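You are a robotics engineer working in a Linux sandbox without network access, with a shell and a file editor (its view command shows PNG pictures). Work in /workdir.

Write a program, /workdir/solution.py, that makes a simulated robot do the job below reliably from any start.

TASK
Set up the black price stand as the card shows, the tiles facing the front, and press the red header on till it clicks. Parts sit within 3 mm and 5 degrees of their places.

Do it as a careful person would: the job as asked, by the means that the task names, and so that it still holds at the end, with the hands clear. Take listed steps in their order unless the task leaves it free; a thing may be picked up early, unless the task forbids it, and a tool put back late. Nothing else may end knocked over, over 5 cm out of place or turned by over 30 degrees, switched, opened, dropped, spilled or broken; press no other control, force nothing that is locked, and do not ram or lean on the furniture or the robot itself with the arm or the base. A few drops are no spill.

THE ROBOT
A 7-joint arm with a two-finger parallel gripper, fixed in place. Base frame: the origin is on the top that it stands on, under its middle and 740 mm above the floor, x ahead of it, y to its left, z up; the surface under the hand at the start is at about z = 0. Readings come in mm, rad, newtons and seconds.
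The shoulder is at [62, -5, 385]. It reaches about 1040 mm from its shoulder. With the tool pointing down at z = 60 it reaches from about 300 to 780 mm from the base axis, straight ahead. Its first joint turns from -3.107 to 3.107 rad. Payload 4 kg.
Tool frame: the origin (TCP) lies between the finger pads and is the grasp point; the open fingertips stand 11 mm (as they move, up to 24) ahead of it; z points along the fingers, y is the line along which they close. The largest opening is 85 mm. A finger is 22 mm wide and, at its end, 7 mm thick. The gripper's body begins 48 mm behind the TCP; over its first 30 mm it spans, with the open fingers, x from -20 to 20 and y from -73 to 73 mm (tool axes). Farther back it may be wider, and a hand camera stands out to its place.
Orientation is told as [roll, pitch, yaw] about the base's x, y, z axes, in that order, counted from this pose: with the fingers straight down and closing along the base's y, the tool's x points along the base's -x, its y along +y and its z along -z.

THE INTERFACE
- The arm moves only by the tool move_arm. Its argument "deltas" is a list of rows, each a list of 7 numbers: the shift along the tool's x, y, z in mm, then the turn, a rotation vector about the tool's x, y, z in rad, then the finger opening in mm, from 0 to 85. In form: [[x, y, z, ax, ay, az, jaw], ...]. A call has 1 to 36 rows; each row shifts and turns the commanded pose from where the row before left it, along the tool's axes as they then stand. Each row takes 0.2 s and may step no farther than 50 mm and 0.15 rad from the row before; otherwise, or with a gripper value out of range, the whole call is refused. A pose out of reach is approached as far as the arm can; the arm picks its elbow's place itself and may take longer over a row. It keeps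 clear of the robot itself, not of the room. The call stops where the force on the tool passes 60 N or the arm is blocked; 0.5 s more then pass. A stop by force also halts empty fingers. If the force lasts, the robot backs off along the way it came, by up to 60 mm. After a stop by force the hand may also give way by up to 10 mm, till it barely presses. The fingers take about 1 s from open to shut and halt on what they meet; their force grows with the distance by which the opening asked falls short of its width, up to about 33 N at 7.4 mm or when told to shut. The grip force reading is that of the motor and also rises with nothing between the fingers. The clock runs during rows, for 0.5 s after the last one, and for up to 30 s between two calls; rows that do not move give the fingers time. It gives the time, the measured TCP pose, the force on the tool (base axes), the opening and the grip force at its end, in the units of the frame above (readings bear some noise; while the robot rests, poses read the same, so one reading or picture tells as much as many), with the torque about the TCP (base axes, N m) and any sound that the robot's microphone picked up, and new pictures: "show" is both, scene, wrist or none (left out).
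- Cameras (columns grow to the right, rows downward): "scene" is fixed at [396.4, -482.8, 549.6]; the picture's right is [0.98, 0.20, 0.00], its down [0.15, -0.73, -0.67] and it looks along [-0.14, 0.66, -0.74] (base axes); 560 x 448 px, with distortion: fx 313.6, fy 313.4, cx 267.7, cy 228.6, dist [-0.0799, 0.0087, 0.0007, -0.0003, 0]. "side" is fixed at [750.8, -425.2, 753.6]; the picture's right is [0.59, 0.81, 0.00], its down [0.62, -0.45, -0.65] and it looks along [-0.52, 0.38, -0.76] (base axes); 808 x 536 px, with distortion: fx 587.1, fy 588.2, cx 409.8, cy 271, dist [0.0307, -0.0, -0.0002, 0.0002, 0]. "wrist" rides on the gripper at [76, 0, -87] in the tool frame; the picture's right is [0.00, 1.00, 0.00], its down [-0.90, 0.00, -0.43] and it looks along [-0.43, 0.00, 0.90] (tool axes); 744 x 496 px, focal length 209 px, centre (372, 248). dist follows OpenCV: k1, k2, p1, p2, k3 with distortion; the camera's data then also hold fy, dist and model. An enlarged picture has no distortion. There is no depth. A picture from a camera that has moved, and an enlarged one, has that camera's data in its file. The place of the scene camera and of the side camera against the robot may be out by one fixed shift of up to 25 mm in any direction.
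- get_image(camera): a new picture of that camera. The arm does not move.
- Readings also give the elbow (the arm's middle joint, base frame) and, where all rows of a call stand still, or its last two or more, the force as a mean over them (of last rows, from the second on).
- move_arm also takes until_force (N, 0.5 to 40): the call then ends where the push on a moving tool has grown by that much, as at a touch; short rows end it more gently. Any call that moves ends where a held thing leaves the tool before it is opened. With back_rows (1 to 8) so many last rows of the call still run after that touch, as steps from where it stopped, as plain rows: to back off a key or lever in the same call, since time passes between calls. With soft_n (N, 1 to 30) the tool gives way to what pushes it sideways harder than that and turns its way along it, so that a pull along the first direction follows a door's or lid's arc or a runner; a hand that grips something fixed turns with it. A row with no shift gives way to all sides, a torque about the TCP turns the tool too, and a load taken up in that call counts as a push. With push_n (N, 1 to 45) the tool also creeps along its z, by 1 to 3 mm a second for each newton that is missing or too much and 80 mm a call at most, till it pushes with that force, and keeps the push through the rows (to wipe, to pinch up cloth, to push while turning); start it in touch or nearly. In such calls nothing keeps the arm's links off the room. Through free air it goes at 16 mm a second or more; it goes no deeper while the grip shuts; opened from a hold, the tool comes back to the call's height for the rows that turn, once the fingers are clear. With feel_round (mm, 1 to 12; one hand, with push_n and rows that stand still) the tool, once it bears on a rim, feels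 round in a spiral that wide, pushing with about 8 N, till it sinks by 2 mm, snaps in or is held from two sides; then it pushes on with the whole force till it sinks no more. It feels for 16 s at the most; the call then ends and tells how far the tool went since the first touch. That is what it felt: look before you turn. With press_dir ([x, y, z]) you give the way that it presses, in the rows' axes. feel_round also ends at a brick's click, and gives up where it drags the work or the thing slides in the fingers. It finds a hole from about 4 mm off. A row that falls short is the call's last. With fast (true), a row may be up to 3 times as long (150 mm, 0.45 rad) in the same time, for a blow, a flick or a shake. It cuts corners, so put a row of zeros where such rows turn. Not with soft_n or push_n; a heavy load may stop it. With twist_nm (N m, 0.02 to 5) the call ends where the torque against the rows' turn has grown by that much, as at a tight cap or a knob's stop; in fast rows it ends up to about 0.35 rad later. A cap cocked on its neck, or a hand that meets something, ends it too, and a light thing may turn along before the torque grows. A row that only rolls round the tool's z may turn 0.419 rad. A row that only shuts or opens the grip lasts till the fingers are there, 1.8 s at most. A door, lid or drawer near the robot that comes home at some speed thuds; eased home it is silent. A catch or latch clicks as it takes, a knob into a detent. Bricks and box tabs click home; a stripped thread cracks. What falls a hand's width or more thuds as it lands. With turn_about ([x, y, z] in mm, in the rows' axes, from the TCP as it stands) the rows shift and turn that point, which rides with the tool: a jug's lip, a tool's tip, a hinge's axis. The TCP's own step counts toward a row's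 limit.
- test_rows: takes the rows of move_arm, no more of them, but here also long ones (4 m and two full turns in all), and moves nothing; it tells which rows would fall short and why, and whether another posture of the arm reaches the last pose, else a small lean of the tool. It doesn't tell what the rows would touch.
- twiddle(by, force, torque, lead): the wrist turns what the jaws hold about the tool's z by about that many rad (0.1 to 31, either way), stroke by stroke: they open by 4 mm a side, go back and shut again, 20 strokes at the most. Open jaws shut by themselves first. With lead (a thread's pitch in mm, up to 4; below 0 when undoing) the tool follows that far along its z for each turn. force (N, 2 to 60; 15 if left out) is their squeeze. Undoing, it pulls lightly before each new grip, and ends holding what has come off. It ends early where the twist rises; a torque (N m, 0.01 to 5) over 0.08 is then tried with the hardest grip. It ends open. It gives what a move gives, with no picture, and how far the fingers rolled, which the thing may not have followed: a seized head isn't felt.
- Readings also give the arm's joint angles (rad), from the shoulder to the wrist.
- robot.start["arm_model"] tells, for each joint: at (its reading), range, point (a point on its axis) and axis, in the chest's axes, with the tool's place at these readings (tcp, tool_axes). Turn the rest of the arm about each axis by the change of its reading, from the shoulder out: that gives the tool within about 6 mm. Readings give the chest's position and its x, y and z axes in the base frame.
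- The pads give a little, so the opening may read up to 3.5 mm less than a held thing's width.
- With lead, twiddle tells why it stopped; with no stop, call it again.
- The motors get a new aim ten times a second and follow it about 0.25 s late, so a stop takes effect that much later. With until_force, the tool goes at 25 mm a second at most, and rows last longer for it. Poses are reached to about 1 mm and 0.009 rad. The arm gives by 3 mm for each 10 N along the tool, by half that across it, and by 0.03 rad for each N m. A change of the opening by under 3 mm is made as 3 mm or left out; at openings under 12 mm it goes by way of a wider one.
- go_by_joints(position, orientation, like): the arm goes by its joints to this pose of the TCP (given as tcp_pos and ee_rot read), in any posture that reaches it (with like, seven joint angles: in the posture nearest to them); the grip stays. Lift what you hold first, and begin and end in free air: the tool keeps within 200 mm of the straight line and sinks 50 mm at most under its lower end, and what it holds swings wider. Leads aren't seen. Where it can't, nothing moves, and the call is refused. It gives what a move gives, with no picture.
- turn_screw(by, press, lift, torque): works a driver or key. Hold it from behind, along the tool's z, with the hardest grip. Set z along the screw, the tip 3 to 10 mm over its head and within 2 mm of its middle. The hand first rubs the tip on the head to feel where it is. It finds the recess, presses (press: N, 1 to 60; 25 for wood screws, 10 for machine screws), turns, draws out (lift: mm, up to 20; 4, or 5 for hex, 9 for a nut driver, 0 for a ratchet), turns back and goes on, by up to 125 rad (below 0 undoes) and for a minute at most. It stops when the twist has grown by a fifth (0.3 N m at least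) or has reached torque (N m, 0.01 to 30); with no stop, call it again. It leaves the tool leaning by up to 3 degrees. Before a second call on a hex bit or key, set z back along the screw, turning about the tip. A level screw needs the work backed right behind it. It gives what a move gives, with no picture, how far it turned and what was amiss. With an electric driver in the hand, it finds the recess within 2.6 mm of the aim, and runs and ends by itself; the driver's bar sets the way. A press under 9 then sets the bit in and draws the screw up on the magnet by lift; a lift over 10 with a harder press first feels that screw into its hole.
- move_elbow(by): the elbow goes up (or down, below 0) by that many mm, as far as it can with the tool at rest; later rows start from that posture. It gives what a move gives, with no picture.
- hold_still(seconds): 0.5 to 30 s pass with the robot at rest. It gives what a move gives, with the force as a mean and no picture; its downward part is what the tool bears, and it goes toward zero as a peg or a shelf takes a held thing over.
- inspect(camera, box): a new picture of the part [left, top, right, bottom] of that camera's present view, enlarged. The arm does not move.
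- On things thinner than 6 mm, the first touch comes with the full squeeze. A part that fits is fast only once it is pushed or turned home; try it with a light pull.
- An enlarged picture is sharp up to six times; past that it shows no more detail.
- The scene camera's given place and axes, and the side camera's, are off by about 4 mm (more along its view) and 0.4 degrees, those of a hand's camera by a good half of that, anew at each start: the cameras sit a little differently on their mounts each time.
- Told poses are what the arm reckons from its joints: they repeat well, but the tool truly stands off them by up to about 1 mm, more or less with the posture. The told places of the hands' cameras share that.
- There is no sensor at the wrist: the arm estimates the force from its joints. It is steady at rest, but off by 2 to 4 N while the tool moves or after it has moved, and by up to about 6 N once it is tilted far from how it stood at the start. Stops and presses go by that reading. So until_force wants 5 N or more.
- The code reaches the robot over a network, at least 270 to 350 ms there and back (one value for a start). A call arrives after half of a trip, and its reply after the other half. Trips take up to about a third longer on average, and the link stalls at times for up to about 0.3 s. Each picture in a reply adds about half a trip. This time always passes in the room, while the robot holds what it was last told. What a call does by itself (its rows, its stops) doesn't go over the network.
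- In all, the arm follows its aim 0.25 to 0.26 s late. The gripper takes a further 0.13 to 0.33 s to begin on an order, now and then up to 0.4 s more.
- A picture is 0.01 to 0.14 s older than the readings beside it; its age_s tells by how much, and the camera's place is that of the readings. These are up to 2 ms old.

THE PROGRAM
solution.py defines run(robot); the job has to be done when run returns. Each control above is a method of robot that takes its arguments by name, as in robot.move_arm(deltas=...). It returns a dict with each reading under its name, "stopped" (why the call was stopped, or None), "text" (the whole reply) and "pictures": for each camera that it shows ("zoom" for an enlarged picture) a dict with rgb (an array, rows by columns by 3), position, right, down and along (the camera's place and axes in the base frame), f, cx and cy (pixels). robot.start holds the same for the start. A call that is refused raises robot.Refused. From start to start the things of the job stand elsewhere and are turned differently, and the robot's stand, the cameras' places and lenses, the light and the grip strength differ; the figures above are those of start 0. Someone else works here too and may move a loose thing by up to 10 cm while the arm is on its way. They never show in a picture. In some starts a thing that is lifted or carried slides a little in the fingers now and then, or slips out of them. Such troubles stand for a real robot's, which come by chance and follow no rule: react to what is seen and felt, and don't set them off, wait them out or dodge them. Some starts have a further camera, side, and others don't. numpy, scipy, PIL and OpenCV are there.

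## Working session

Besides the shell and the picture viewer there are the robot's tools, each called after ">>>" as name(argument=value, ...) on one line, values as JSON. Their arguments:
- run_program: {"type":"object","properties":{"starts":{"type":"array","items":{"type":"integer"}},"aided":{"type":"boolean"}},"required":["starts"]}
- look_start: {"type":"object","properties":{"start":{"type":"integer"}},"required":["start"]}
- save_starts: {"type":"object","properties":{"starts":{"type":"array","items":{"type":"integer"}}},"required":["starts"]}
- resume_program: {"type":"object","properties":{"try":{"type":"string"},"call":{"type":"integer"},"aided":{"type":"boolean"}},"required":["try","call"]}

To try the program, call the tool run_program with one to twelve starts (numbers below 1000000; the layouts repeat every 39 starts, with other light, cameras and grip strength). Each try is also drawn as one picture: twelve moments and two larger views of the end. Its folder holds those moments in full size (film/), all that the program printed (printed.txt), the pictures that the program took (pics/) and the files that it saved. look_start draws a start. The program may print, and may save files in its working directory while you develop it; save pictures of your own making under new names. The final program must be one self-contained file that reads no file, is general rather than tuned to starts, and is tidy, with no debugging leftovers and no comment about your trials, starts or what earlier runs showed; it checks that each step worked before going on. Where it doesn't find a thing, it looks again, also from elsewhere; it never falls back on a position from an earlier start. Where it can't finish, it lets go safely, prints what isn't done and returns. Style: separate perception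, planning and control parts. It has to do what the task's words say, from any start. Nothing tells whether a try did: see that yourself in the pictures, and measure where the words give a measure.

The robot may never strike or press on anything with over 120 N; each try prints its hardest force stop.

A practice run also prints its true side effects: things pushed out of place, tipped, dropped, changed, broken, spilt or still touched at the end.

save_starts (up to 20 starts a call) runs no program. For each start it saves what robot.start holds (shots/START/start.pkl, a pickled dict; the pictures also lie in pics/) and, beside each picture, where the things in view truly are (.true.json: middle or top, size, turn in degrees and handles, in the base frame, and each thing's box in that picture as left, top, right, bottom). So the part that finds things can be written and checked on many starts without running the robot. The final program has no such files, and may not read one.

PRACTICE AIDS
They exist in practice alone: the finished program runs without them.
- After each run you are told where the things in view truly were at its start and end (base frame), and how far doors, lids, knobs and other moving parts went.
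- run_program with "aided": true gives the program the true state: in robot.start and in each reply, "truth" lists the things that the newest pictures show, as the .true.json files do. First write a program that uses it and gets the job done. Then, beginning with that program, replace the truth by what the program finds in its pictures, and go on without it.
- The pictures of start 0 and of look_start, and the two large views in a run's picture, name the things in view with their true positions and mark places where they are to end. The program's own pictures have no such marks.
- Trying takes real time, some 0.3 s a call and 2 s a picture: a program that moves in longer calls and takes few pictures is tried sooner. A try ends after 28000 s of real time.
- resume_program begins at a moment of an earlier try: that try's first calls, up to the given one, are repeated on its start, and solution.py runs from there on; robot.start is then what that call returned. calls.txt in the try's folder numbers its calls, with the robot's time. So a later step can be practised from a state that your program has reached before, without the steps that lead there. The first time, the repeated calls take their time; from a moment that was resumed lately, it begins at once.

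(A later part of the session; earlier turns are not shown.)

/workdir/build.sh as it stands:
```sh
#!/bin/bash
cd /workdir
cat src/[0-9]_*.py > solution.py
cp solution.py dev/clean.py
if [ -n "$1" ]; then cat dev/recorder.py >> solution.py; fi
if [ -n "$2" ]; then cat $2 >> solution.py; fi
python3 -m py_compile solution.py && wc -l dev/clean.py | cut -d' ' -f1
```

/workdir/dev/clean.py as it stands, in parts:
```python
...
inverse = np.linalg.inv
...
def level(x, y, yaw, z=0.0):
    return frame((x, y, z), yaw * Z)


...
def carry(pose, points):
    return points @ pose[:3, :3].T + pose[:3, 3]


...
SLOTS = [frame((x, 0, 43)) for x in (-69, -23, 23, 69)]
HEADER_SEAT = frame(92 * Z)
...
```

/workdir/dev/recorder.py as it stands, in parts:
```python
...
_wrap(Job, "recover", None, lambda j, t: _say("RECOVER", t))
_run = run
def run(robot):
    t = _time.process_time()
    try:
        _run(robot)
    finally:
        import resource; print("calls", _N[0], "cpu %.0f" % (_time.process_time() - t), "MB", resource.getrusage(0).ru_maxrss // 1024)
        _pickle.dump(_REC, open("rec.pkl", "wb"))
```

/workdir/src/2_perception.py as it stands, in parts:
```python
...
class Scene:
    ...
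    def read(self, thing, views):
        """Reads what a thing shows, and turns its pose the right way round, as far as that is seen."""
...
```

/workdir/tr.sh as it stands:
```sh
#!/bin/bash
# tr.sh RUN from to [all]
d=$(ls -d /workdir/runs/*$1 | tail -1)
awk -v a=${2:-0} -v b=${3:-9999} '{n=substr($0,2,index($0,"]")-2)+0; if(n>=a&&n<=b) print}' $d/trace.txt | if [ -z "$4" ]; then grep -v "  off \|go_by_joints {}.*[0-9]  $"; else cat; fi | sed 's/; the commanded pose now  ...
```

>>> run_program(starts=[33,38,0,1,3,7], aided=true)

```text
start 33: the program ran to its end; ended at 506 s after 177 calls; force stops 0; side effects: none; picture: runs/025_start33/film.png
truly, at the start (base frame, mm): price stand middle [446.0, 169.0, 42.0], turned -133.0 degrees; currency tile middle [598.0, 332.0, 39.0], turned -151.0 degrees; number two tile middle [623.0, 437.0, 39.0], turned -151.0 degrees; number six tile middle [301.0, -77.0, 39.0], turned -174.0 degrees; number two tile middle [238.0, -164.0, 39.0], turned -174.0 degrees; sale header middle [482.0, 18.0, 11.0], turned 58.0 degrees; number nine tile middle [559.0, 403.0, 39.0], turned -151.0 degrees
truly, at the end (base frame, mm): price stand middle [446.0, 169.0, 42.0], turned -133.0 degrees; currency tile middle [493.0, 220.0, 43.0], turned -133.0 degrees; number two tile middle [461.0, 186.0, 43.0], turned -133.0 degrees; number six tile middle [430.0, 152.0, 43.0], turned -133.0 degrees; number two tile middle [399.0, 119.0, 43.0], turned -133.0 degrees; sale header middle [446.0, 169.0, 92.0], turned 47.0 degrees; number nine tile middle [559.0, 403.0, 39.0], turned -151.0 degrees; price change card middle [664.0, -50.0, 133.0], turned -132.0 degrees; tile holder middle [610.0, 385.0, 9.0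], turned -151.0 degrees; number three tile middle [661.0, 367.0, 39.0], turned -151.0 degrees; number four tile middle [229.0, -85.0, 39.0], turned -174.0 degrees; number nine tile middle [310.0, -156.0, 39.0], turned -174.0 degrees; tile holder middle [270.0, -121.0, 9.0], turned -174.0 degrees
Trying again, as the header is not where it was.
The price stand is set up as the card shows, and the header has clicked on.
calls 177 cpu 75 MB 473

start 38: the program ran to its end; ended at 337 s after 137 calls; force stops 0; side effects: none; picture: runs/025_start38/film.png
truly, at the start (base frame, mm): price stand middle [514.0, 100.0, 42.0], turned 46.0 degrees; currency tile middle [330.0, -29.0, 39.0], turned 41.0 degrees; number two tile middle [329.0, -137.0, 39.0], turned 41.0 degrees; number six tile middle [666.0, 256.0, 39.0], turned 15.0 degrees; number two tile middle [715.0, 352.0, 39.0], turned 15.0 degrees; sale header middle [447.0, 188.0, 18.0], turned 42.0 degrees; number nine tile middle [383.0, -89.0, 39.0], turned 41.0 degrees; number three tile middle [276.0, -77.0, 39.0], turned 41.0 degrees; tile holder middle [329.0, -83.0, 9.0], turned 41.0 degrees
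truly, at the end (base frame, mm): price stand middle [514.0, 100.0, 42.0], turned 46.0 degrees; currency tile middle [466.0, 51.0, 43.0], turned 46.0 degrees; number two tile middle [498.0, 84.0, 43.0], turned 46.0 degrees; number six tile middle [530.0, 116.0, 43.0], turned 46.0 degrees; number two tile middle [562.0, 149.0, 43.0], turned 46.0 degrees; sale header middle [514.0, 100.0, 92.0], turned -134.0 degrees; number nine tile middle [383.0, -89.0, 39.0], turned 41.0 degrees; number four tile middle [735.0, 274.0, 39.0], turned 15.0 degrees; tile holder middle [329.0, -83.0, 9.0], turned 41.0 degrees; number nine tile middle [645.0, 333.0, 39.0], turned 15.0 degrees; tile holder middle [690.0, 304.0, 9.0], turned 15.0 degrees; number three tile middle [276.0, -77.0, 39.0], turned 41.0 degrees; price change card middle [270.0, 238.0, 133.0], turned 51.0 degrees
The price stand is set up as the card shows, and the header has clicked on.
calls 137 cpu 23 MB 294

start 0: the program ran to its end; ended at 366 s after 137 calls; force stops 0; side effects: none; picture: runs/025_start0/film.png
truly, at the start (base frame, mm): price stand middle [275.0, -142.0, 42.0], turned -163.0 degrees; currency tile middle [516.0, -305.0, 39.0], turned -164.0 degrees; number two tile middle [563.0, -209.0, 39.0], turned -164.0 degrees; number six tile middle [33.0, -176.0, 39.0], turned -158.0 degrees; number two tile middle [-4.0, -277.0, 39.0], turned -158.0 degrees; sale header middle [257.0, -313.0, 18.0], turned -178.0 degrees; number nine tile middle [494.0, -228.0, 39.0], turned -164.0 degrees; number three tile middle [585.0, -286.0, 39.0], turned -164.0 degrees; tile holder middle [539.0, -257.0, 9.0], turned -164.0 degrees
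truly, at the end (base frame, mm): price stand middle [275.0, -142.0, 42.0], turned -163.0 degrees; currency tile middle [342.0, -122.0, 43.0], turned -163.0 degrees; number two tile middle [209.0, -162.0, 43.0], turned -163.0 degrees; number six tile middle [254.0, -149.0, 43.0], turned -163.0 degrees; number two tile middle [297.0, -135.0, 43.0], turned -163.0 degrees; sale header middle [275.0, -142.0, 92.0], turned -163.0 degrees; number nine tile middle [494.0, -228.0, 39.0], turned -164.0 degrees; tile holder middle [539.0, -257.0, 9.0], turned -164.0 degrees
The price stand is set up as the card shows, and the header has clicked on.
calls 137 cpu 23 MB 295

start 1: the program ran to its end; ended at 329 s after 137 calls; force stops 0; side effects: none; picture: runs/025_start1/film.png
truly, at the start (base frame, mm): price stand middle [433.0, 48.0, 42.0], turned -140.0 degrees; currency tile middle [651.0, 158.0, 39.0], turned -154.0 degrees; number two tile middle [681.0, 261.0, 39.0], turned -154.0 degrees; number six tile middle [241.0, -138.0, 39.0], turned -143.0 degrees; number two tile middle [232.0, -246.0, 39.0], turned -143.0 degrees; sale header middle [533.0, -14.0, 18.0], turned -148.0 degrees; price change card middle [664.0, -124.0, 133.0], turned -138.0 degrees; number nine tile middle [616.0, 230.0, 39.0], turned -154.0 degrees; number three tile middle [716.0, 189.0, 39.0], turned -154.0 degrees; number nine tile middle [289.0, -202.0, 39.0], turned -143.0 degrees; tile holder middle [666.0, 210.0, 9.0], turned -154.0 degrees; tile holder middle [236.0, -192.0, 9.0], turned -143.0 degrees
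truly, at the end (base frame, mm): price stand middle [433.0, 48.0, 42.0], turned -140.0 degrees; currency tile middle [486.0, 92.0, 43.0], turned -140.0 degrees; number two tile middle [381.0, 4.0, 43.0], turned -140.0 degrees; number six tile middle [416.0, 33.0, 43.0], turned -140.0 degrees; number two tile middle [451.0, 62.0, 43.0], turned -140.0 degrees; sale header middle [433.0, 48.0, 92.0], turned -140.0 degrees; number nine tile middle [616.0, 230.0, 39.0], turned -154.0 degrees; number nine tile middle [289.0, -202.0, 39.0], turned -143.0 degrees; price change card middle [664.0, -124.0, 133.0], turned -138.0 degrees; tile holder middle [666.0, 210.0, 9.0], turned -154.0 degrees; number three tile middle [716.0, 189.0, 39.0], turned -154.0 degrees; number four tile middle [183.0, -182.0, 39.0], turned -143.0 degrees; tile holder middle [236.0, -192.0, 9.0], turned -143.0 degrees
The price stand is set up as the card shows, and the header has clicked on.
calls 137 cpu 23 MB 294

start 3: the program ran to its end; ended at 338 s after 139 calls; force stops 0; side effects: none; picture: runs/025_start3/film.png
truly, at the start (base frame, mm): price stand middle [291.0, -268.0, 42.0], turned -159.0 degrees; currency tile middle [520.0, -331.0, 39.0], turned -145.0 degrees; number two tile middle [533.0, -224.0, 39.0], turned -145.0 degrees; number six tile middle [97.0, -159.0, 39.0], turned 173.0 degrees; number two tile middle [16.0, -229.0, 39.0], turned 173.0 degrees; sale header middle [250.0, -380.0, 18.0], turned 180.0 degrees; number nine tile middle [474.0, -266.0, 39.0], turned -145.0 degrees; number three tile middle [579.0, -289.0, 39.0], turned -145.0 degrees; tile holder middle [526.0, -277.0, 9.0], turned -145.0 degrees; price change card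 middle [298.0, -527.0, 133.0], turned 173.0 degrees
truly, at the end (base frame, mm): price stand middle [290.0, -268.0, 42.0], turned -159.0 degrees; currency tile middle [355.0, -244.0, 43.0], turned -160.0 degrees; number two tile middle [312.0, -260.0, 43.0], turned -159.0 degrees; number six tile middle [269.0, -277.0, 43.0], turned -159.0 degrees; number two tile middle [226.0, -293.0, 43.0], turned -159.0 degrees; sale header middle [290.0, -268.0, 92.0], turned 21.0 degrees; number nine tile middle [474.0, -266.0, 39.0], turned -145.0 degrees; tile holder middle [526.0, -277.0, 9.0], turned -145.0 degrees; number three tile middle [579.0, -289.0, 39.0], turned -145.0 degrees; number nine tile middle [87.0, -238.0, 39.0], turned 173.0 degrees; tile holder middle [56.0, -194.0, 9.0], turned 173.0 degrees; number four tile middle [26.0, -150.0, 39.0], turned 173.0 degrees; price change card middle [298.0, -527.0, 133.0], turned 173.0 degrees
The price stand is set up as the card shows, and the header has clicked on.
calls 139 cpu 22 MB 294

start 7: the program ran to its end; ended at 311 s after 136 calls; force stops 0; side effects: none; picture: runs/025_start7/film.png
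truly, at the start (base frame, mm): price stand middle [565.0, -175.0, 42.0], turned 147.0 degrees; currency tile middle [650.0, -396.0, 39.0], turned 135.0 degrees; number two tile middle [758.0, -392.0, 39.0], turned 135.0 degrees; number six tile middle [491.0, 57.0, 39.0], turned 145.0 degrees; number two tile middle [386.0, 32.0, 39.0], turned 145.0 degrees; sale header middle [455.0, -266.0, 18.0], turned 137.0 degrees; price change card middle [397.0, -401.0, 133.0], turned 134.0 degrees
truly, at the end (base frame, mm): price stand middle [564.0, -175.0, 42.0], turned 147.0 degrees; currency tile middle [622.0, -212.0, 43.0], turned 147.0 degrees; number two tile middle [583.0, -187.0, 43.0], turned 147.0 degrees; number six tile middle [545.0, -162.0, 43.0], turned 147.0 degrees; number two tile middle [506.0, -137.0, 43.0], turned 147.0 degrees; sale header middle [564.0, -175.0, 92.0], turned 147.0 degrees; number nine tile middle [445.0, -9.0, 39.0], turned 145.0 degrees; number nine tile middle [707.0, -340.0, 39.0], turned 135.0 degrees; tile holder middle [438.0, 45.0, 9.0], turned 145.0 degrees; number four tile middle [431.0, 98.0, 39.0], turned 145.0 degrees; tile holder middle [704.0, -394.0, 9.0], turned 135.0 degrees; price change card middle [397.0, -401.0, 133.0], turned 134.0 degrees; number three tile middle [701.0, -448.0, 39.0], turned 135.0 degrees
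The price stand is set up as the card shows, and the header has clicked on.
calls 136 cpu 24 MB 293
```

```bash
cd /workdir; W=190 ./tr.sh 025_start33 108 180 | grep -v "evidence\|read tile\|confirm tile"
```

```text
[109] confirm stand True (446.3 169.0 -0.6 y-132.8 t0.0) m0.98/218 tw[-0.07 -0.44 -0.58 -0.04  0.03 -0.04] err[-0.2 0.2 -0.6 y0.2 tilt0]
[109] move header (482.1 18.1 11.0 y57.8 t90.0) -> (550.0 110.0 114.0 y45.0 t90.0) cost 26.1 w36 lean 30/60 grip [12.56 21.76  0.  ]
[110]     move_arm {} [394.6 217.  190.3] F [-2.   1.1  1.4] w 51.7  
[112] confirm header False (482.1 18.1 11.0 y57.8 t90.0) m0.30/33 tw[ 0.01  0.64  0.01  0.   -0.    0.34] err[59.5 24.2 0.0 y0.8 tilt90]
[112] RECOVER the header is not where it was
[113]     move_arm uf20} [522.8  82.  143.2] F [ 0.9 -0.8  0.9] w 51.7  
[114]     move_arm uf20} [524.1  82.7 149.6] F [2.3 1.2 1. ] w 51.7  
[121] tumbled header (470.1 -44.7 11.5 y57.3 t89.6)err[0.3 0.1 0.5 y0.3 tilt90] (474.7 -41.8 17.8 y57.3 t106.5)err[5.2 -2.2 6.8 y0.3 tilt90] (468.2 -43.0 17.1 y57.3 t46.4)err[0.7 2.6 6.1 y0.
[126] settle header True (470.3 -44.6 11.0 y57.3 t90.0) m0.99/134 tw[ 0.16  0.07 -0.03  0.   -0.    0.04] err[0.5 -0.0 -0.0 y0.3 tilt90] lens [0.1  1.04 4.49] [-0.4   0.12  0.04]
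[126] read header True (470.3 -44.6 11.0 y57.3 t90.0)
[126] move header (470.3 -44.6 11.0 y57.3 t90.0) -> (550.0 110.0 114.0 y45.0 t90.0) cost 26.2 w36 lean 45/45 grip [17.76 17.76  0.  ]
[127]     move_arm {} [413.2 -76.6 189.7] F [-0.6  0.7  1.3] w 51.7  
[129] confirm header True (469.3 -45.1 11.0 y57.3 t90.0) m1.00/39 tw[-1.02 -0.52  0.03 -0.01  0.   -0.04] err[-0.5 0.6 0.0 y0.3 tilt90]
[130]     move_arm uf10.0} [490.3 -12.3  50. ] F [ 2.9  0.1 -0.9] w 51.7  
[131] confirm header True (469.0 -45.7 10.8 y57.4 t90.0) m1.00/33 tw[-0.22 -0.61 -0.19 -0.01  0.01  0.11] err[-1.1 0.4 -0.2 y0.4 tilt90]
[132]     move_arm uf10.0} [479.  -30.6  28.6] F [ 2.3 -0.1 -0.1] w 51.7  
[133]     move_arm {} [478.9 -30.8  28.6] F [ 2.5 -0.6  0.1] w 36.1  
[134]     move_arm uf15.0} [478.5 -30.3 134. ] F [ 0.5  0.9 -0.9] w 36.1  
[135] in_hand header moved [ 0.06 -0.73  0.15] 0.2 wide: m1.00/22 tw[-1.   -0.03 -0.77 -0.01 -0.   -0.03] err[-1.7 0.2 -0.5 y0.3 tilt90]
[135]   put header (468.8 -45.3 116.2 y57.1 t90.1) -> (490.0 20.0 114.0 y-45.0 t90.0) cost 20.3 w36 lean 45/45 grip [17.88 18.21  0.31]
[138] in_hand header moved [-0.18  0.11  0.53] 0.1 wide: m1.00/22 tw[ 0.55 -0.02 -0.59 -0.02 -0.04 -0.01] err[0.1 -0.3 -1.0 y3.3 tilt90]
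[139]     move_arm uf15.0} [503.   33.4 154.1] F [ 3.3 -1.8 -0.5] w 36.1  
[140]     move_arm uf15.0} [502.8  32.9 151.4] F [ 3.2 -1.2 -0.5] w 36.1  
[141]     move_arm uf10.0} [503.6  33.6 130.7] F [ 1.9 -0.4  0.7] w 36.1 STOP stopped in row 18: touch 
[142]     move_arm {} [502.7  33.8 130.6] F [1.9 0.  0.3] w 52.4  
[143]     move_arm uf10.0} [540.6  70.8 183.6] F [ 3.5 -0.7  0.9] w 52.4  
[144] confirm header True (489.9 20.9 113.8 y-148.9 t90.0) m1.00/39 tw[-0.08  0.89 -0.19  0.01 -0.02  0.17] err[-0.0 0.1 -0.2 y83.1 tilt90]
[144] move header (489.9 20.9 113.8 y-148.9 t90.0) -> (446.3 169.0 91.4 y47.2 t0.0) cost 10.4 w22 lean 60/30 grip [40.62  0.   18.39]
[145]     move_arm {} [540.4  70.5 183.5] F [ 3.5 -0.8  1. ] w 38.5  
[148] confirm header True (490.5 20.9 114.2 y-131.3 t90.0) m1.00/42 tw[ 0.62  0.01  0.18  0.02 -0.01 -0.87] err[-0.4 -0.4 0.2 y-79.3 tilt90]
[149]     move_arm uf10.0} [459.4  51.7 170. ] F [-2.4  2.5  1.9] w 38.5  
[150] confirm header True (491.1 20.7 113.7 y-73.1 t90.0) m1.00/36 tw[ 0.54 -0.21 -0.3   0.03  0.01  0.49] err[-0.9 -0.7 -0.3 y-21.1 tilt90]
[151]     move_arm uf10.0} [477.9  33.4 154. ] F [-2.6  0.1  2.5] w 38.5  
[152]     move_arm {} [478.2  33.8 154. ] F [-2.3  0.2  2.6] w 22.0  
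[153]     move_arm uf15.0} [477.6  33.3 259.3] F [-0.9  2.   0.6] w 22.0  
[154] in_hand header moved [-59.01   0.15  -0.2 ] 0.3 wide: m0.97/29 tw[-0.12  0.2   0.97  0.21  0.05  0.01] err[-0.5 0.5 4.0 y-1.7 tilt86]
[154]   put header (490.6 20.4 219.0 y-113.3 t89.9) -> (446.3 169.0 91.4 y47.2 t0.0) cost 6.4 w22 lean 60/30 grip [98.85 -0.8  18.55]
[158] in_hand header moved [ 0.04 -0.13 -7.39] 0.1 wide: m1.00/28 tw[ 2.79 -0.04  2.43  0.    1.65  0.08] err[5.1 0.6 1.3 y0.1 tilt1]
[159] confirm stand True (445.9 169.6 -0.3 y-132.9 t0.0) m1.00/34 tw[-0.35  0.61 -0.28 -0.01  0.01 -0.04] err[-0.4 -0.5 -0.3 y0.1 tilt0]
[160]     move_arm uf15.0} [514.3 241.6 139.7] F [ 0.9 -1.9  2. ] w 22.0  
[161] confirm stand True (446.0 169.3 -0.3 y-132.9 t0.0) m1.00/34 tw[ 0.06 -0.24 -0.26  0.    0.01 -0.02] err[-0.2 -0.2 -0.3 y0.1 tilt0]
[162]     move_arm uf15.0} [514.3 241.4 137.2] F [ 2.1 -2.4  2. ] w 22.0  
[163]     move_arm uf10.0} [514.1 241.5 127.5] F [ 2.2 -2.2  0.9] w 22.0 STOP stopped in row 12: touch 
[164]     move_arm {'push_n': 10.0, 'feel_round': 4, 'press_dir': [-0.5046702815114839, -2.7755575615628914e-17, 0.8633121723682109]} [516.3 245.  118.4] F [ 1.2 -0.7  3.1] w 22.0 STOP stopp
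[165]     move_arm {} [516.2 245.2 117.3] F [1.5 0.1 1.2] w 38.1  
[166]     move_arm uf10.0} [541.7 273.  182.4] F [ 1.3 -0.1  1.7] w 38.1  
[167] confirm stand True (445.7 169.3 0.1 y-132.7 t0.0) m0.98/87 tw[-0.31 -0.05  0.13  0.02 -0.01  0.15] err[0.0 -0.4 0.1 y0.3 tilt0]
[167] confirm header True (445.4 169.0 92.1 y47.3 t0.0) m0.95/42 tw[-0.24 -0.27  0.   -0.01  0.01  0.06] err[-0.4 0.4 -0.9 y0.3 tilt0]
[168]     move_arm {} [541.8 273.2 182.6] F [ 1.3 -0.1  1.6] w 0.0  
[170] confirm stand True (446.5 169.6 -0.1 y-132.8 t0.1) m1.00/55 tw[ 0.82  0.29 -0.06 -0.03  0.04 -0.08] err[-0.8 -0.0 -0.1 y0.2 tilt0]
[170] confirm header True (446.7 169.7 91.9 y47.2 t0.1) m1.00/22 tw[ 0.1   0.08 -0.   -0.    0.    0.02] err[1.0 0.0 -1.1 y0.2 tilt0]
[171]     move_arm uf10.0} [445.1 169.1 146.3] F [ 0.7 -1.8  2.3] w 0.0  
[172]     move_arm uf30} [445.3 169.4 134. ] F [-1.3 -2.5  3.7] w 0.0 STOP stopped in row 18: touch HEARD snap
[173]     move_arm {} [446.  168.8 140.8] F [-0.6 -3.   0.4] w 0.0  
[174]     move_arm {} [445.7 168.9 171. ] F [-0.1 -1.7  0.2] w 0.0  
[175]     move_arm {} [445.6 168.9 171.5] F [ 1.  -1.5  1.2] w 85.1  
[177] confirm stand True (446.1 169.2 0.7 y-132.8 t0.1) m0.97/193 tw[-0.44 -0.42  0.75 -0.04 -0.09 -0.01] err[-0.1 -0.1 0.7 y0.2 tilt0]
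[177] confirm header True (445.8 169.2 92.8 y47.2 t0.1) m1.00/67 tw[-0.16 -0.07  0.03  0.01  0.01 -0.04] err[0.1 0.3 0.8 y0.2 tilt0]
```

```bash
cd /workdir && python3 - <<'E'
s=open('dev/recorder.py').read()
s=s.replace('''_run = run
''','''def _verdict():
    T = _TRUTH.get("now") or []
    st = [t for t in T if "stand" in t["name"]]
    if not st: return ""
    back, worst = inverse(level(*st[0]["centre"][:2], np.radians(st[0]["yaw"]))), []
    for word, seat in zip(("currency", "two", "six", "two", "header"), SLOTS + [HEADER_SEAT]):
        es = [(np.linalg.norm(carry(back, np.array(t["centre"])) - seat[:3, 3]), abs((t["yaw"] - st[0]["yaw"] + (90 if word == "header" else 180)) % (180 if word == "header" else 360) - (90 if word == "header" else 180)), t.get("tilt", 0)) for t in T if word in t["name"]]
        worst.append(min(es) if es else (99, 99, 99))
    w = np.max(worst, axis=0)
    return ("GOOD" if w[0] < 3 and w[1] < 5 and w[2] < 5 else "BAD") + " %.1f mm %.0f deg" % (w[0], max(w[1:]))
_run = run
''')
s=s.replace('''resource.getrusage(0).ru_maxrss // 1024)''','''resource.getrusage(0).ru_maxrss // 1024, _verdict())''')
open('dev/recorder.py','w').write(s)
E
./build.sh dev
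```

```text
1807
```

>>> run_program(starts=[119,121,122,123,125,126,127,128,129,130,131,132], aided=true)

```text
start 119: the program ran to its end; ended at 455 s after 175 calls; force stops 0; side effects: none; picture: runs/026_start119/film.png
truly, at the start (base frame, mm): price stand middle [425.0, -189.0, 42.0], turned -164.0 degrees; currency tile middle [616.0, -197.0, 39.0], turned 152.0 degrees; number two tile middle [717.0, -160.0, 39.0], turned 152.0 degrees; number six tile middle [194.0, -203.0, 39.0], turned 169.0 degrees; number two tile middle [108.0, -268.0, 39.0], turned 169.0 degrees; sale header middle [415.0, -329.0, 11.0], turned 166.0 degrees; price change card middle [395.0, -493.0, 133.0], turned 178.0 degrees; number nine tile middle [179.0, -281.0, 39.0], turned 169.0 degrees; tile holder middle [151.0, -235.0, 9.0], turned 169.0 degrees; number four tile middle [123.0, -189.0, 39.0], turned 169.0 degrees
truly, at the end (base frame, mm): price stand middle [425.0, -189.0, 42.0], turned -164.0 degrees; currency tile middle [491.0, -170.0, 43.0], turned -164.0 degrees; number two tile middle [359.0, -209.0, 43.0], turned -164.0 degrees; number six tile middle [403.0, -196.0, 43.0], turned -164.0 degrees; number two tile middle [448.0, -183.0, 43.0], turned -164.0 degrees; sale header middle [425.0, -189.0, 92.0], turned -164.0 degrees; number nine tile middle [653.0, -126.0, 39.0], turned 152.0 degrees; number three tile middle [679.0, -231.0, 39.0], turned 152.0 degrees; tile holder middle [666.0, -178.0, 9.0], turned 152.0 degrees; number nine tile middle [179.0, -281.0, 39.0], turned 169.0 degrees; price change card middle [395.0, -493.0, 133.0], turned 178.0 degrees; tile holder middle [151.0, -235.0, 9.0], turned 169.0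 degrees; number four tile middle [123.0, -189.0, 39.0], turned 169.0 degrees
Trying again, as the card was not found.
The price stand is set up as the card shows, and the header has clicked on.
calls 175 cpu 42 MB 305 GOOD 1.0 mm 0 deg

start 121: the program ran to its end; ended at 352 s after 139 calls; force stops 0; side effects: none; picture: runs/026_start121/film.png
truly, at the start (base frame, mm): price stand middle [521.0, 121.0, 42.0], turned -146.0 degrees; currency tile middle [741.0, 231.0, 39.0], turned -106.0 degrees; number two tile middle [684.0, 323.0, 39.0], turned -106.0 degrees; number six tile middle [292.0, -36.0, 39.0], turned -115.0 degrees; number two tile middle [333.0, -135.0, 39.0], turned -115.0 degrees; sale header middle [589.0, 55.0, 18.0], turned -132.0 degrees; price change card middle [705.0, -42.0, 133.0], turned -131.0 degrees; number nine tile middle [664.0, 254.0, 39.0], turned -106.0 degrees; number nine tile middle [364.0, -70.0, 39.0], turned -115.0 degrees; tile holder middle [713.0, 277.0, 9.0], turned -106.0 degrees; tile holder middle [312.0, -86.0, 9.0], turned -115.0 degrees; number three tile middle [761.0, 300.0, 39.0], turned -106.0 degrees
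truly, at the end (base frame, mm): price stand middle [521.0, 121.0, 42.0], turned -146.0 degrees; currency tile middle [578.0, 159.0, 43.0], turned -146.0 degrees; number two tile middle [540.0, 134.0, 43.0], turned -146.0 degrees; number six tile middle [502.0, 109.0, 43.0], turned -146.0 degrees; number two tile middle [463.0, 83.0, 43.0], turned -146.0 degrees; sale header middle [521.0, 121.0, 92.0], turned 34.0 degrees; number nine tile middle [664.0, 254.0, 39.0], turned -106.0 degrees; tile holder middle [713.0, 277.0, 9.0], turned -106.0 degrees; number nine tile middle [364.0, -70.0, 39.0], turned -115.0 degrees; price change card middle [705.0, -42.0, 133.0], turned -131.0 degrees; number three tile middle [761.0, 300.0, 39.0], turned -106.0 degrees; tile holder middle [312.0, -86.0, 9.0], turned -115.0 degrees; number four tile middle [261.0, -101.0, 39.0], turned -115.0 degrees
The price stand is set up as the card shows, and the header has clicked on.
calls 139 cpu 19 MB 301 GOOD 1.0 mm 0 deg

start 122: the program ran to its end; ended at 365 s after 141 calls; force stops 0; side effects: none; picture: runs/026_start122/film.png
truly, at the start (base frame, mm): price stand middle [346.0, 77.0, 42.0], turned -39.0 degrees; currency tile middle [188.0, 348.0, 39.0], turned -17.0 degrees; number two tile middle [95.0, 293.0, 39.0], turned -17.0 degrees; number six tile middle [410.0, -174.0, 39.0], turned -41.0 degrees; number two tile middle [517.0, -162.0, 39.0], turned -41.0 degrees; sale header middle [374.0, 174.0, 18.0], turned -48.0 degrees; price change card middle [529.0, 233.0, 133.0], turned -39.0 degrees; number nine tile middle [463.0, -114.0, 39.0], turned -41.0 degrees; number nine tile middle [164.0, 272.0, 39.0], turned -17.0 degrees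; tile holder middle [463.0, -168.0, 9.0], turned -41.0 degrees
truly, at the end (base frame, mm): price stand middle [348.0, 77.0, 42.0], turned -39.0 degrees; currency tile middle [294.0, 121.0, 43.0], turned -39.0 degrees; number two tile middle [330.0, 92.0, 43.0], turned -39.0 degrees; number six tile middle [366.0, 63.0, 43.0], turned -39.0 degrees; number two tile middle [401.0, 34.0, 43.0], turned -39.0 degrees; sale header middle [348.0, 77.0, 92.0], turned -39.0 degrees; number nine tile middle [463.0, -114.0, 39.0], turned -41.0 degrees; tile holder middle [463.0, -168.0, 9.0], turned -41.0 degrees; number four tile middle [464.0, -222.0, 39.0], turned -41.0 degrees; price change card middle [529.0, 233.0, 133.0], turned -39.0 degrees; number nine tile middle [164.0, 272.0, 39.0], turned -17.0 degrees
The price stand is set up as the card shows, and the header has clicked on.
calls 141 cpu 19 MB 293 GOOD 0.8 mm 0 deg

start 123: the program ran to its end; ended at 341 s after 138 calls; force stops 0; side effects: none; picture: runs/026_start123/film.png
truly, at the start (base frame, mm): price stand middle [483.0, 124.0, 42.0], turned -118.0 degrees; currency tile middle [665.0, 323.0, 39.0], turned -135.0 degrees; number two tile middle [659.0, 431.0, 39.0], turned -135.0 degrees; number six tile middle [333.0, -45.0, 39.0], turned -152.0 degrees; number two tile middle [307.0, -149.0, 39.0], turned -152.0 degrees; sale header middle [569.0, 23.0, 18.0], turned -132.0 degrees; number nine tile middle [608.0, 380.0, 39.0], turned -135.0 degrees; price change card middle [744.0, -6.0, 133.0], turned -136.0 degrees; tile holder middle [662.0, 377.0, 9.0], turned -135.0 degrees; number three tile middle [716.0, 374.0, 39.0], turned -135.0 degrees; number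 nine tile middle [370.0, -115.0, 39.0], turned -152.0 degrees
truly, at the end (base frame, mm): price stand middle [483.0, 124.0, 42.0], turned -118.0 degrees; currency tile middle [516.0, 185.0, 43.0], turned -118.0 degrees; number two tile middle [494.0, 144.0, 43.0], turned -119.0 degrees; number six tile middle [472.0, 104.0, 43.0], turned -118.0 degrees; number two tile middle [450.0, 64.0, 43.0], turned -118.0 degrees; sale header middle [483.0, 124.0, 92.0], turned 62.0 degrees; price change card middle [744.0, -6.0, 133.0], turned -136.0 degrees; number nine tile middle [370.0, -115.0, 39.0], turned -152.0 degrees; number nine tile middle [608.0, 380.0, 39.0], turned -135.0 degrees; tile holder middle [320.0, -97.0, 9.0], turned -152.0 degrees; number four tile middle [269.0, -78.0, 39.0], turned -152.0 degrees; tile holder middle [662.0, 377.0, 9.0], turned -135.0 degrees; number three tile middle [716.0, 374.0, 39.0], turned -135.0 degrees
The price stand is set up as the card shows, and the header has clicked on.
calls 138 cpu 17 MB 294 GOOD 1.1 mm 1 deg

start 125: the program ran to its end; ended at 312 s after 137 calls; force stops 0; side effects: none; picture: runs/026_start125/film.png
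truly, at the start (base frame, mm): price stand middle [467.0, 319.0, 42.0], turned -139.0 degrees; currency tile middle [734.0, 151.0, 39.0], turned -172.0 degrees; number two tile middle [794.0, 240.0, 39.0], turned -172.0 degrees; number six tile middle [287.0, 360.0, 39.0], turned 177.0 degrees; number two tile middle [211.0, 284.0, 39.0], turned 177.0 degrees; sale header middle [401.0, 166.0, 18.0], turned -171.0 degrees; number nine tile middle [282.0, 280.0, 39.0], turned 177.0 degrees; price change card middle [446.0, 13.0, 133.0], turned 178.0 degrees; number nine tile middle [723.0, 230.0, 39.0], turned -172.0 degrees; tile holder middle [249.0, 322.0, 9.0], turned 177.0 degrees; number four tile middle [215.0, 364.0, 39.0], turned 177.0 degrees; tile holder middle [764.0, 196.0, 9.0], turned -172.0 degrees
truly, at the end (base frame, mm): price stand middle [467.0, 319.0, 42.0], turned -139.0 degrees; currency tile middle [519.0, 365.0, 43.0], turned -139.0 degrees; number two tile middle [485.0, 334.0, 43.0], turned -139.0 degrees; number six tile middle [450.0, 304.0, 43.0], turned -139.0 degrees; number two tile middle [416.0, 274.0, 43.0], turned -139.0 degrees; sale header middle [467.0, 319.0, 92.0], turned -139.0 degrees; number nine tile middle [282.0, 280.0, 39.0], turned 177.0 degrees; tile holder middle [249.0, 322.0, 9.0], turned 177.0 degrees; number four tile middle [215.0, 364.0, 39.0], turned 177.0 degrees; number nine tile middle [723.0, 230.0, 39.0], turned -172.0 degrees; price change card middle [446.0, 13.0, 133.0], turned 178.0 degrees; tile holder middle [764.0, 196.0, 9.0], turned -172.0 degrees
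The price stand is set up as the card shows, and the header has clicked on.
calls 137 cpu 19 MB 293 GOOD 1.1 mm 0 deg

start 126: the program ran to its end; ended at 666 s after 236 calls; force stops 0; side effects: none; picture: runs/026_start126/film.png
truly, at the start (base frame, mm): price stand middle [543.0, -156.0, 42.0], turned 122.0 degrees; currency tile middle [692.0, -279.0, 39.0], turned 113.0 degrees; number two tile middle [794.0, -314.0, 39.0], turned 113.0 degrees; number six tile middle [448.0, 77.0, 39.0], turned 108.0 degrees; number two tile middle [349.0, 121.0, 39.0], turned 108.0 degrees; sale header middle [383.0, -146.0, 11.0], turned 137.0 degrees; price change card middle [395.0, -388.0, 133.0], turned 131.0 degrees; number three tile middle [720.0, -345.0, 39.0], turned 113.0 degrees; number nine tile middle [766.0, -248.0, 39.0], turned 113.0 degrees; number nine tile middle [372.0, 53.0, 39.0], turned 108.0 degrees; tile holder middle [743.0, -296.0, 9.0], turned 113.0 degrees; tile holder middle [398.0, 99.0, 9.0], turned 108.0 degrees
truly, at the end (base frame, mm): price stand middle [543.0, -156.0, 42.0], turned 122.0 degrees; currency tile middle [580.0, -214.0, 43.0], turned 122.0 degrees; number two tile middle [555.0, -175.0, 43.0], turned 122.0 degrees; number six tile middle [530.0, -136.0, 43.0], turned 122.0 degrees; number two tile middle [506.0, -97.0, 43.0], turned 122.0 degrees; sale header middle [543.0, -156.0, 92.0], turned -58.0 degrees; number nine tile middle [766.0, -248.0, 39.0], turned 113.0 degrees; tile holder middle [743.0, -296.0, 9.0], turned 113.0 degrees; number three tile middle [720.0, -345.0, 39.0], turned 113.0 degrees; number nine tile middle [372.0, 53.0, 39.0], turned 108.0 degrees; price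 change card middle [395.0, -388.0, 133.0], turned 131.0 degrees; tile holder middle [398.0, 99.0, 9.0], turned 108.0 degrees; number four tile middle [425.0, 146.0, 39.0], turned 108.0 degrees
Trying again, as the header slipped out of the fingers.
Trying again, as the header did not click.
The price stand is set up as the card shows, and the header has clicked on.
calls 235 cpu 72 MB 444 GOOD 1.0 mm 0 deg

start 127: the simulator could not run this start; take another

start 128: the program ran to its end; ended at 350 s after 142 calls; force stops 0; side effects: none; picture: runs/026_start128/film.png
truly, at the start (base frame, mm): price stand middle [268.0, -155.0, 42.0], turned -173.0 degrees; currency tile middle [579.0, -185.0, 39.0], turned -141.0 degrees; number two tile middle [585.0, -77.0, 39.0], turned -141.0 degrees; number six tile middle [65.0, -175.0, 39.0], turned -172.0 degrees; number two tile middle [5.0, -264.0, 39.0], turned -172.0 degrees; sale header middle [272.0, -245.0, 18.0], turned -176.0 degrees; number nine tile middle [529.0, -122.0, 39.0], turned -141.0 degrees; number three tile middle [635.0, -140.0, 39.0], turned -141.0 degrees; tile holder middle [582.0, -131.0, 9.0], turned -141.0 degrees; price change card middle [210.0, -433.0, 133.0], turned 172.0 degrees
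truly, at the end (base frame, mm): price stand middle [268.0, -155.0, 42.0], turned -173.0 degrees; currency tile middle [336.0, -147.0, 43.0], turned -173.0 degrees; number two tile middle [199.0, -163.0, 43.0], turned -173.0 degrees; number six tile middle [245.0, -158.0, 43.0], turned -173.0 degrees; number two tile middle [290.0, -152.0, 43.0], turned -173.0 degrees; sale header middle [268.0, -155.0, 92.0], turned -173.0 degrees; number nine tile middle [529.0, -122.0, 39.0], turned -141.0 degrees; tile holder middle [582.0, -131.0, 9.0], turned -141.0 degrees; number nine tile middle [76.0, -254.0, 39.0], turned -172.0 degrees; number three tile middle [635.0, -140.0, 39.0], turned -141.0 degrees; number four tile middle [-6.0, -185.0, 39.0], turned -172.0 degrees; tile holder middle [35.0, -220.0, 9.0], turned -172.0 degrees; price change card middle [210.0, -433.0, 133.0], turned 172.0 degrees
The price stand is set up as the card shows, and the header has clicked on.
calls 142 cpu 19 MB 294 GOOD 0.9 mm 0 deg

start 129: the program ran to its end; ended at 508 s after 168 calls; force stops 0; side effects: none; picture: runs/026_start129/film.png
truly, at the start (base frame, mm): price stand middle [403.0, -255.0, 42.0], turned -2.0 degrees; currency tile middle [619.0, -434.0, 39.0], turned -175.0 degrees; number two tile middle [683.0, -348.0, 39.0], turned -175.0 degrees; number six tile middle [107.0, -215.0, 39.0], turned 158.0 degrees; number two tile middle [10.0, -263.0, 39.0], turned 158.0 degrees; sale header middle [334.0, -372.0, 11.0], turned 8.0 degrees; price change card middle [330.0, -552.0, 133.0], turned 177.0 degrees; number nine tile middle [612.0, -354.0, 39.0], turned -175.0 degrees; tile holder middle [651.0, -391.0, 9.0], turned -175.0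 degrees; number three tile middle [691.0, -427.0, 39.0], turned -175.0 degrees; number nine tile middle [77.0, -289.0, 39.0], turned 158.0 degrees
truly, at the end (base frame, mm): price stand middle [404.0, -246.0, 42.0], turned -2.0 degrees; currency tile middle [335.0, -243.0, 43.0], turned -2.0 degrees; number two tile middle [381.0, -245.0, 43.0], turned -2.0 degrees; number six tile middle [426.0, -247.0, 43.0], turned -2.0 degrees; number two tile middle [473.0, -249.0, 43.0], turned -2.0 degrees; sale header middle [404.0, -246.0, 92.0], turned -2.0 degrees; price change card middle [330.0, -552.0, 133.0], turned 177.0 degrees; number nine tile middle [612.0, -354.0, 39.0], turned -175.0 degrees; tile holder middle [651.0, -391.0, 9.0], turned -175.0 degrees; number three tile middle [691.0, -427.0, 39.0], turned -175.0 degrees; number nine tile middle [77.0, -289.0, 39.0], turned 158.0 degrees; tile holder middle [58.0, -239.0, 9.0], turned 158.0 degrees; number four tile middle [40.0, -189.0, 39.0], turned 158.0 degrees
Trying again, as the stand is not where it was.
The price stand is set up as the card shows, and the header has clicked on.
calls 168 cpu 42 MB 291 GOOD 1.0 mm 0 deg

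start 130: the program ran to its end; ended at 590 s after 214 calls; force stops 0; side effects: none; picture: runs/026_start130/film.png
truly, at the start (base frame, mm): price stand middle [489.0, 187.0, 42.0], turned -147.0 degrees; currency tile middle [721.0, 333.0, 39.0], turned -99.0 degrees; number two tile middle [654.0, 417.0, 39.0], turned -99.0 degrees; number six tile middle [350.0, 16.0, 39.0], turned -149.0 degrees; number two tile middle [329.0, -90.0, 39.0], turned -149.0 degrees; sale header middle [560.0, 102.0, 11.0], turned 42.0 degrees; price change card middle [758.0, 52.0, 133.0], turned -140.0 degrees; number nine tile middle [391.0, -53.0, 39.0], turned -149.0 degrees; tile holder middle [339.0, -37.0, 9.0], turned -149.0 degrees; number four tile middle [288.0, -21.0, 39.0], turned -149.0 degrees; number nine tile middle [642.0, 346.0, 39.0], turned -99.0 degrees
truly, at the end (base frame, mm): price stand middle [489.0, 187.0, 42.0], turned -147.0 degrees; currency tile middle [547.0, 225.0, 43.0], turned -147.0 degrees; number two tile middle [508.0, 200.0, 43.0], turned -147.0 degrees; number six tile middle [470.0, 175.0, 43.0], turned -147.0 degrees; number two tile middle [431.0, 149.0, 43.0], turned -147.0 degrees; sale header middle [489.0, 187.0, 92.0], turned -147.0 degrees; number nine tile middle [642.0, 346.0, 39.0], turned -99.0 degrees; tile holder middle [688.0, 375.0, 9.0], turned -99.0 degrees; number nine tile middle [391.0, -53.0, 39.0], turned -149.0 degrees; number four tile middle [288.0, -21.0, 39.0], turned -149.0 degrees; tile holder middle [339.0, -37.0, 9.0], turned -149.0 degrees; number three tile middle [733.0, 404.0, 39.0], turned -99.0 degrees; price change card middle [758.0, 52.0, 133.0], turned -140.0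 degrees
Trying again, as the tile slipped out of the fingers.
The price stand is set up as the card shows, and the header has clicked on.
calls 213 cpu 68 MB 411 GOOD 0.6 mm 0 deg

start 131: the program ran to its end; ended at 637 s after 231 calls; force stops 0; side effects: none; picture: runs/026_start131/film.png
truly, at the start (base frame, mm): price stand middle [511.0, 220.0, 42.0], turned -158.0 degrees; currency tile middle [731.0, 275.0, 39.0], turned -160.0 degrees; number two tile middle [771.0, 375.0, 39.0], turned -160.0 degrees; number six tile middle [405.0, 40.0, 39.0], turned -125.0 degrees; number two tile middle [430.0, -65.0, 39.0], turned -125.0 degrees; sale header middle [629.0, 130.0, 18.0], turned -133.0 degrees; number nine tile middle [471.0, -6.0, 39.0], turned -125.0 degrees; number four tile middle [364.0, -19.0, 39.0], turned -125.0 degrees; tile holder middle [417.0, -12.0, 9.0], turned -125.0 degrees; price change card middle [685.0, -38.0, 133.0], turned -134.0 degrees; number nine tile middle [703.0, 350.0, 39.0], turned -160.0 degrees; tile holder middle [751.0, 325.0, 9.0], turned -160.0 degrees; number three tile middle [799.0, 300.0, 39.0], turned -160.0 degrees
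truly, at the end (base frame, mm): price stand middle [511.0, 220.0, 42.0], turned -158.0 degrees; currency tile middle [575.0, 246.0, 43.0], turned -158.0 degrees; number two tile middle [532.0, 229.0, 43.0], turned -158.0 degrees; number six tile middle [490.0, 211.0, 43.0], turned -158.0 degrees; number two tile middle [447.0, 194.0, 43.0], turned -158.0 degrees; sale header middle [511.0, 220.0, 92.0], turned -158.0 degrees; number nine tile middle [470.0, -5.0, 39.0], turned -125.0 degrees; number nine tile middle [703.0, 350.0, 39.0], turned -160.0 degrees; tile holder middle [417.0, -12.0, 9.0], turned -125.0 degrees; number four tile middle [364.0, -19.0, 39.0], turned -125.0 degrees; tile holder middle [751.0, 325.0, 9.0], turned -160.0 degrees; price change card middle [685.0, -38.0, 133.0], turned -134.0 degrees; number three tile middle [799.0, 300.0, 39.0], turned -160.0 degrees
Trying again, as the tile slipped out of the fingers.
Trying again, as the tile slipped out of the fingers.
Trying again, as the tile slipped out of the fingers.
Trying again, as the tile slipped out of the fingers.
The price stand is set up as the card shows, and the header has clicked on.
calls 230 cpu 66 MB 429 GOOD 0.5 mm 0 deg

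start 132: the program ran to its end; ended at 550 s after 200 calls; force stops 0; side effects: none; picture: runs/026_start132/film.png
truly, at the start (base frame, mm): price stand middle [381.0, 316.0, 42.0], turned -3.0 degrees; currency tile middle [596.0, 329.0, 39.0], turned 179.0 degrees; number two tile middle [670.0, 407.0, 39.0], turned 179.0 degrees; number six tile middle [163.0, 325.0, 39.0], turned 147.0 degrees; number two tile middle [59.0, 297.0, 39.0], turned 147.0 degrees; sale header middle [345.0, 189.0, 18.0], turned -152.0 degrees; number four tile middle [103.0, 364.0, 39.0], turned 147.0 degrees; number nine tile middle [120.0, 257.0, 39.0], turned 147.0 degrees; tile holder middle [111.0, 311.0, 9.0], turned 147.0 degrees; number nine tile middle [598.0, 409.0, 39.0], turned 179.0 degrees
truly, at the end (base frame, mm): price stand middle [381.0, 315.0, 42.0], turned -3.0 degrees; currency tile middle [312.0, 319.0, 43.0], turned -4.0 degrees; number two tile middle [358.0, 316.0, 43.0], turned -3.0 degrees; number six tile middle [403.0, 313.0, 43.0], turned -3.0 degrees; number two tile middle [450.0, 311.0, 43.0], turned -3.0 degrees; sale header middle [381.0, 315.0, 92.0], turned 177.0 degrees; price change card middle [465.0, -2.0, 133.0], turned -179.0 degrees; number nine tile middle [120.0, 258.0, 39.0], turned 147.0 degrees; number nine tile middle [598.0, 409.0, 39.0], turned 179.0 degrees; tile holder middle [111.0, 311.0, 9.0], turned 147.0 degrees; number four tile middle [103.0, 364.0, 39.0], turned 147.0 degrees; tile holder middle [633.0, 368.0, 9.0], turned 179.0 degrees; number three tile middle [668.0, 327.0, 39.0], turned 179.0 degrees
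Trying again, as the tile slipped out of the fingers.
Trying again, as the header slipped out of the fingers.
Trying again, as the header slipped out of the fingers.
The price stand is set up as the card shows, and the header has clicked on.
calls 200 cpu 39 MB 528 GOOD 1.3 mm 1 deg
```

```bash
cd /workdir; ls runs/026_start127; cat runs/026_start127/printed.txt; tail -5 runs/026_start127/trace.txt | cut -c1-200; n=$(grep "RECOVER" runs/026_start129/trace.txt | head -1 | sed 's/^\[ *\([0-9]*\)\].*/\1/');  W=190 ./tr.sh 026_start129 $((n-22)) $((n+2)) | grep -v "evidence\|read tile"
```

```text
[125] confirm header True (341.5 -70.5 113.8 y-146.2 t89.9) m1.00/39 tw[ 1.46 -0.52 -0.21  0.05 -0.08 -0.02] err[0.7 0.0 -0.2 y-11.2 tilt90]
[125] move header (341.5 -70.5 113.8 y-146.2 t89.9) -> (403.1 -254.0 91.7 y-1.2 t0.0) cost 9.4 w22 lean 60/30 grip [10.62  0.   18.39]
[126]     move_arm {} [ 390.5 -121.4  184.1] F [-3.3 -1.8  0.4] w 38.1  
[130] confirm header True (341.8 -69.9 113.8 y-49.0 t90.0) m1.00/38 tw[ 0.37  0.64 -0.21  0.09  0.08  0.06] err[1.4 0.2 -0.2 y86.0 tilt90]
[131]     move_arm uf10.0} [373.5 -38.6 139.2] F [-3.  -0.2  1.4] w 38.1  
[132] confirm header True (341.5 -70.5 113.8 y-53.3 t90.0) m1.00/30 tw[-0.32 -0.6  -0.21  0.06  0.05 -0.02] err[0.7 0.0 -0.2 y81.7 tilt90]
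[133]     move_arm uf10.0} [354.1 -57.6 124.2] F [-2.5  0.8  0.2] w 38.1  
[134]     move_arm {} [354.4 -57.3 124.2] F [-2.4  0.9  0.4] w 22.0  
[135]     move_arm uf15.0} [354.  -57.6 229.8] F [-2.6 -0.5 -1.2] w 22.0  
[136] in_hand header moved [-1.11 -0.1  -0.05] 0.1 wide: m1.00/22 tw[-0.69  0.04  0.34  0.15  0.13  0.  ] err[-0.4 -0.2 -0.7 y-39.9 tilt90]
[136]   put header (340.9 -70.6 219.4 y173.2 t89.9) -> (403.1 -254.0 91.7 y-1.2 t0.0) cost 3.4 w22 lean 60/30 grip [11.28  0.1  18.74]
[138] in_hand header moved [0.03 0.38 0.75] 0.3 wide: m1.00/22 tw[ 0.28  0.04  1.2   0.    0.38 -0.08] err[-0.5 0.0 -0.0 y0.1 tilt0]
[139] confirm stand True (403.1 -254.2 0.1 y-1.5 t0.0) m1.00/18 tw[-0.01 -0.28  0.09  0.    0.01 -0.3 ] err[0.0 0.8 0.1 y0.5 tilt0]
[140]     move_arm uf15.0} [ 414.6 -255.1  132.2] F [-0.6 -1.3 -0.8] w 22.0  
[141] confirm stand True (403.8 -254.5 -0.1 y-1.6 t0.0) m1.00/19 tw[ 0.73 -0.29 -0.12  0.    0.   -0.06] err[0.8 0.5 -0.1 y0.4 tilt0]
[142]     move_arm uf15.0} [ 415.5 -254.9  129.9] F [-0.5 -1.   0.1] w 22.0  
[143]     move_arm uf10.0} [ 413.7 -254.9  117.5] F [-3.9 -0.4 -1.7] w 22.0 STOP stopped in row 11: touch 
[144]     move_arm {'push_n': 10.0, 'feel_round': 4, 'press_dir': [-0.5046702815114839, -8.673617379884035e-19, 0.863312172368211]} [ 414.3 -245.8  111.7] F [-7.9 -1.3 10.9] w 22.0  
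[145]     move_arm {} [ 414.3 -246.   111.8] F [-2.3 -1.7  1.5] w 38.1  
[146]     move_arm uf10.0} [ 455.8 -244.7  172.8] F [-2.  -0.5  0.6] w 38.1  
[147] confirm stand False (403.8 -254.5 -0.1 y-1.6 t0.0) m0.29/70 tw[-0.59 -4.81  0.23  0.05 -0.02 -0.46] err[0.1 -8.5 -0.1 y0.4 tilt0]
[147] RECOVER the stand is not where it wasls: cannot access 'runs/026_start127': No such file or directory
cat: runs/026_start127/printed.txt: No such file or directory
tail: cannot open 'runs/026_start127/trace.txt' for reading: No such file or directory
```

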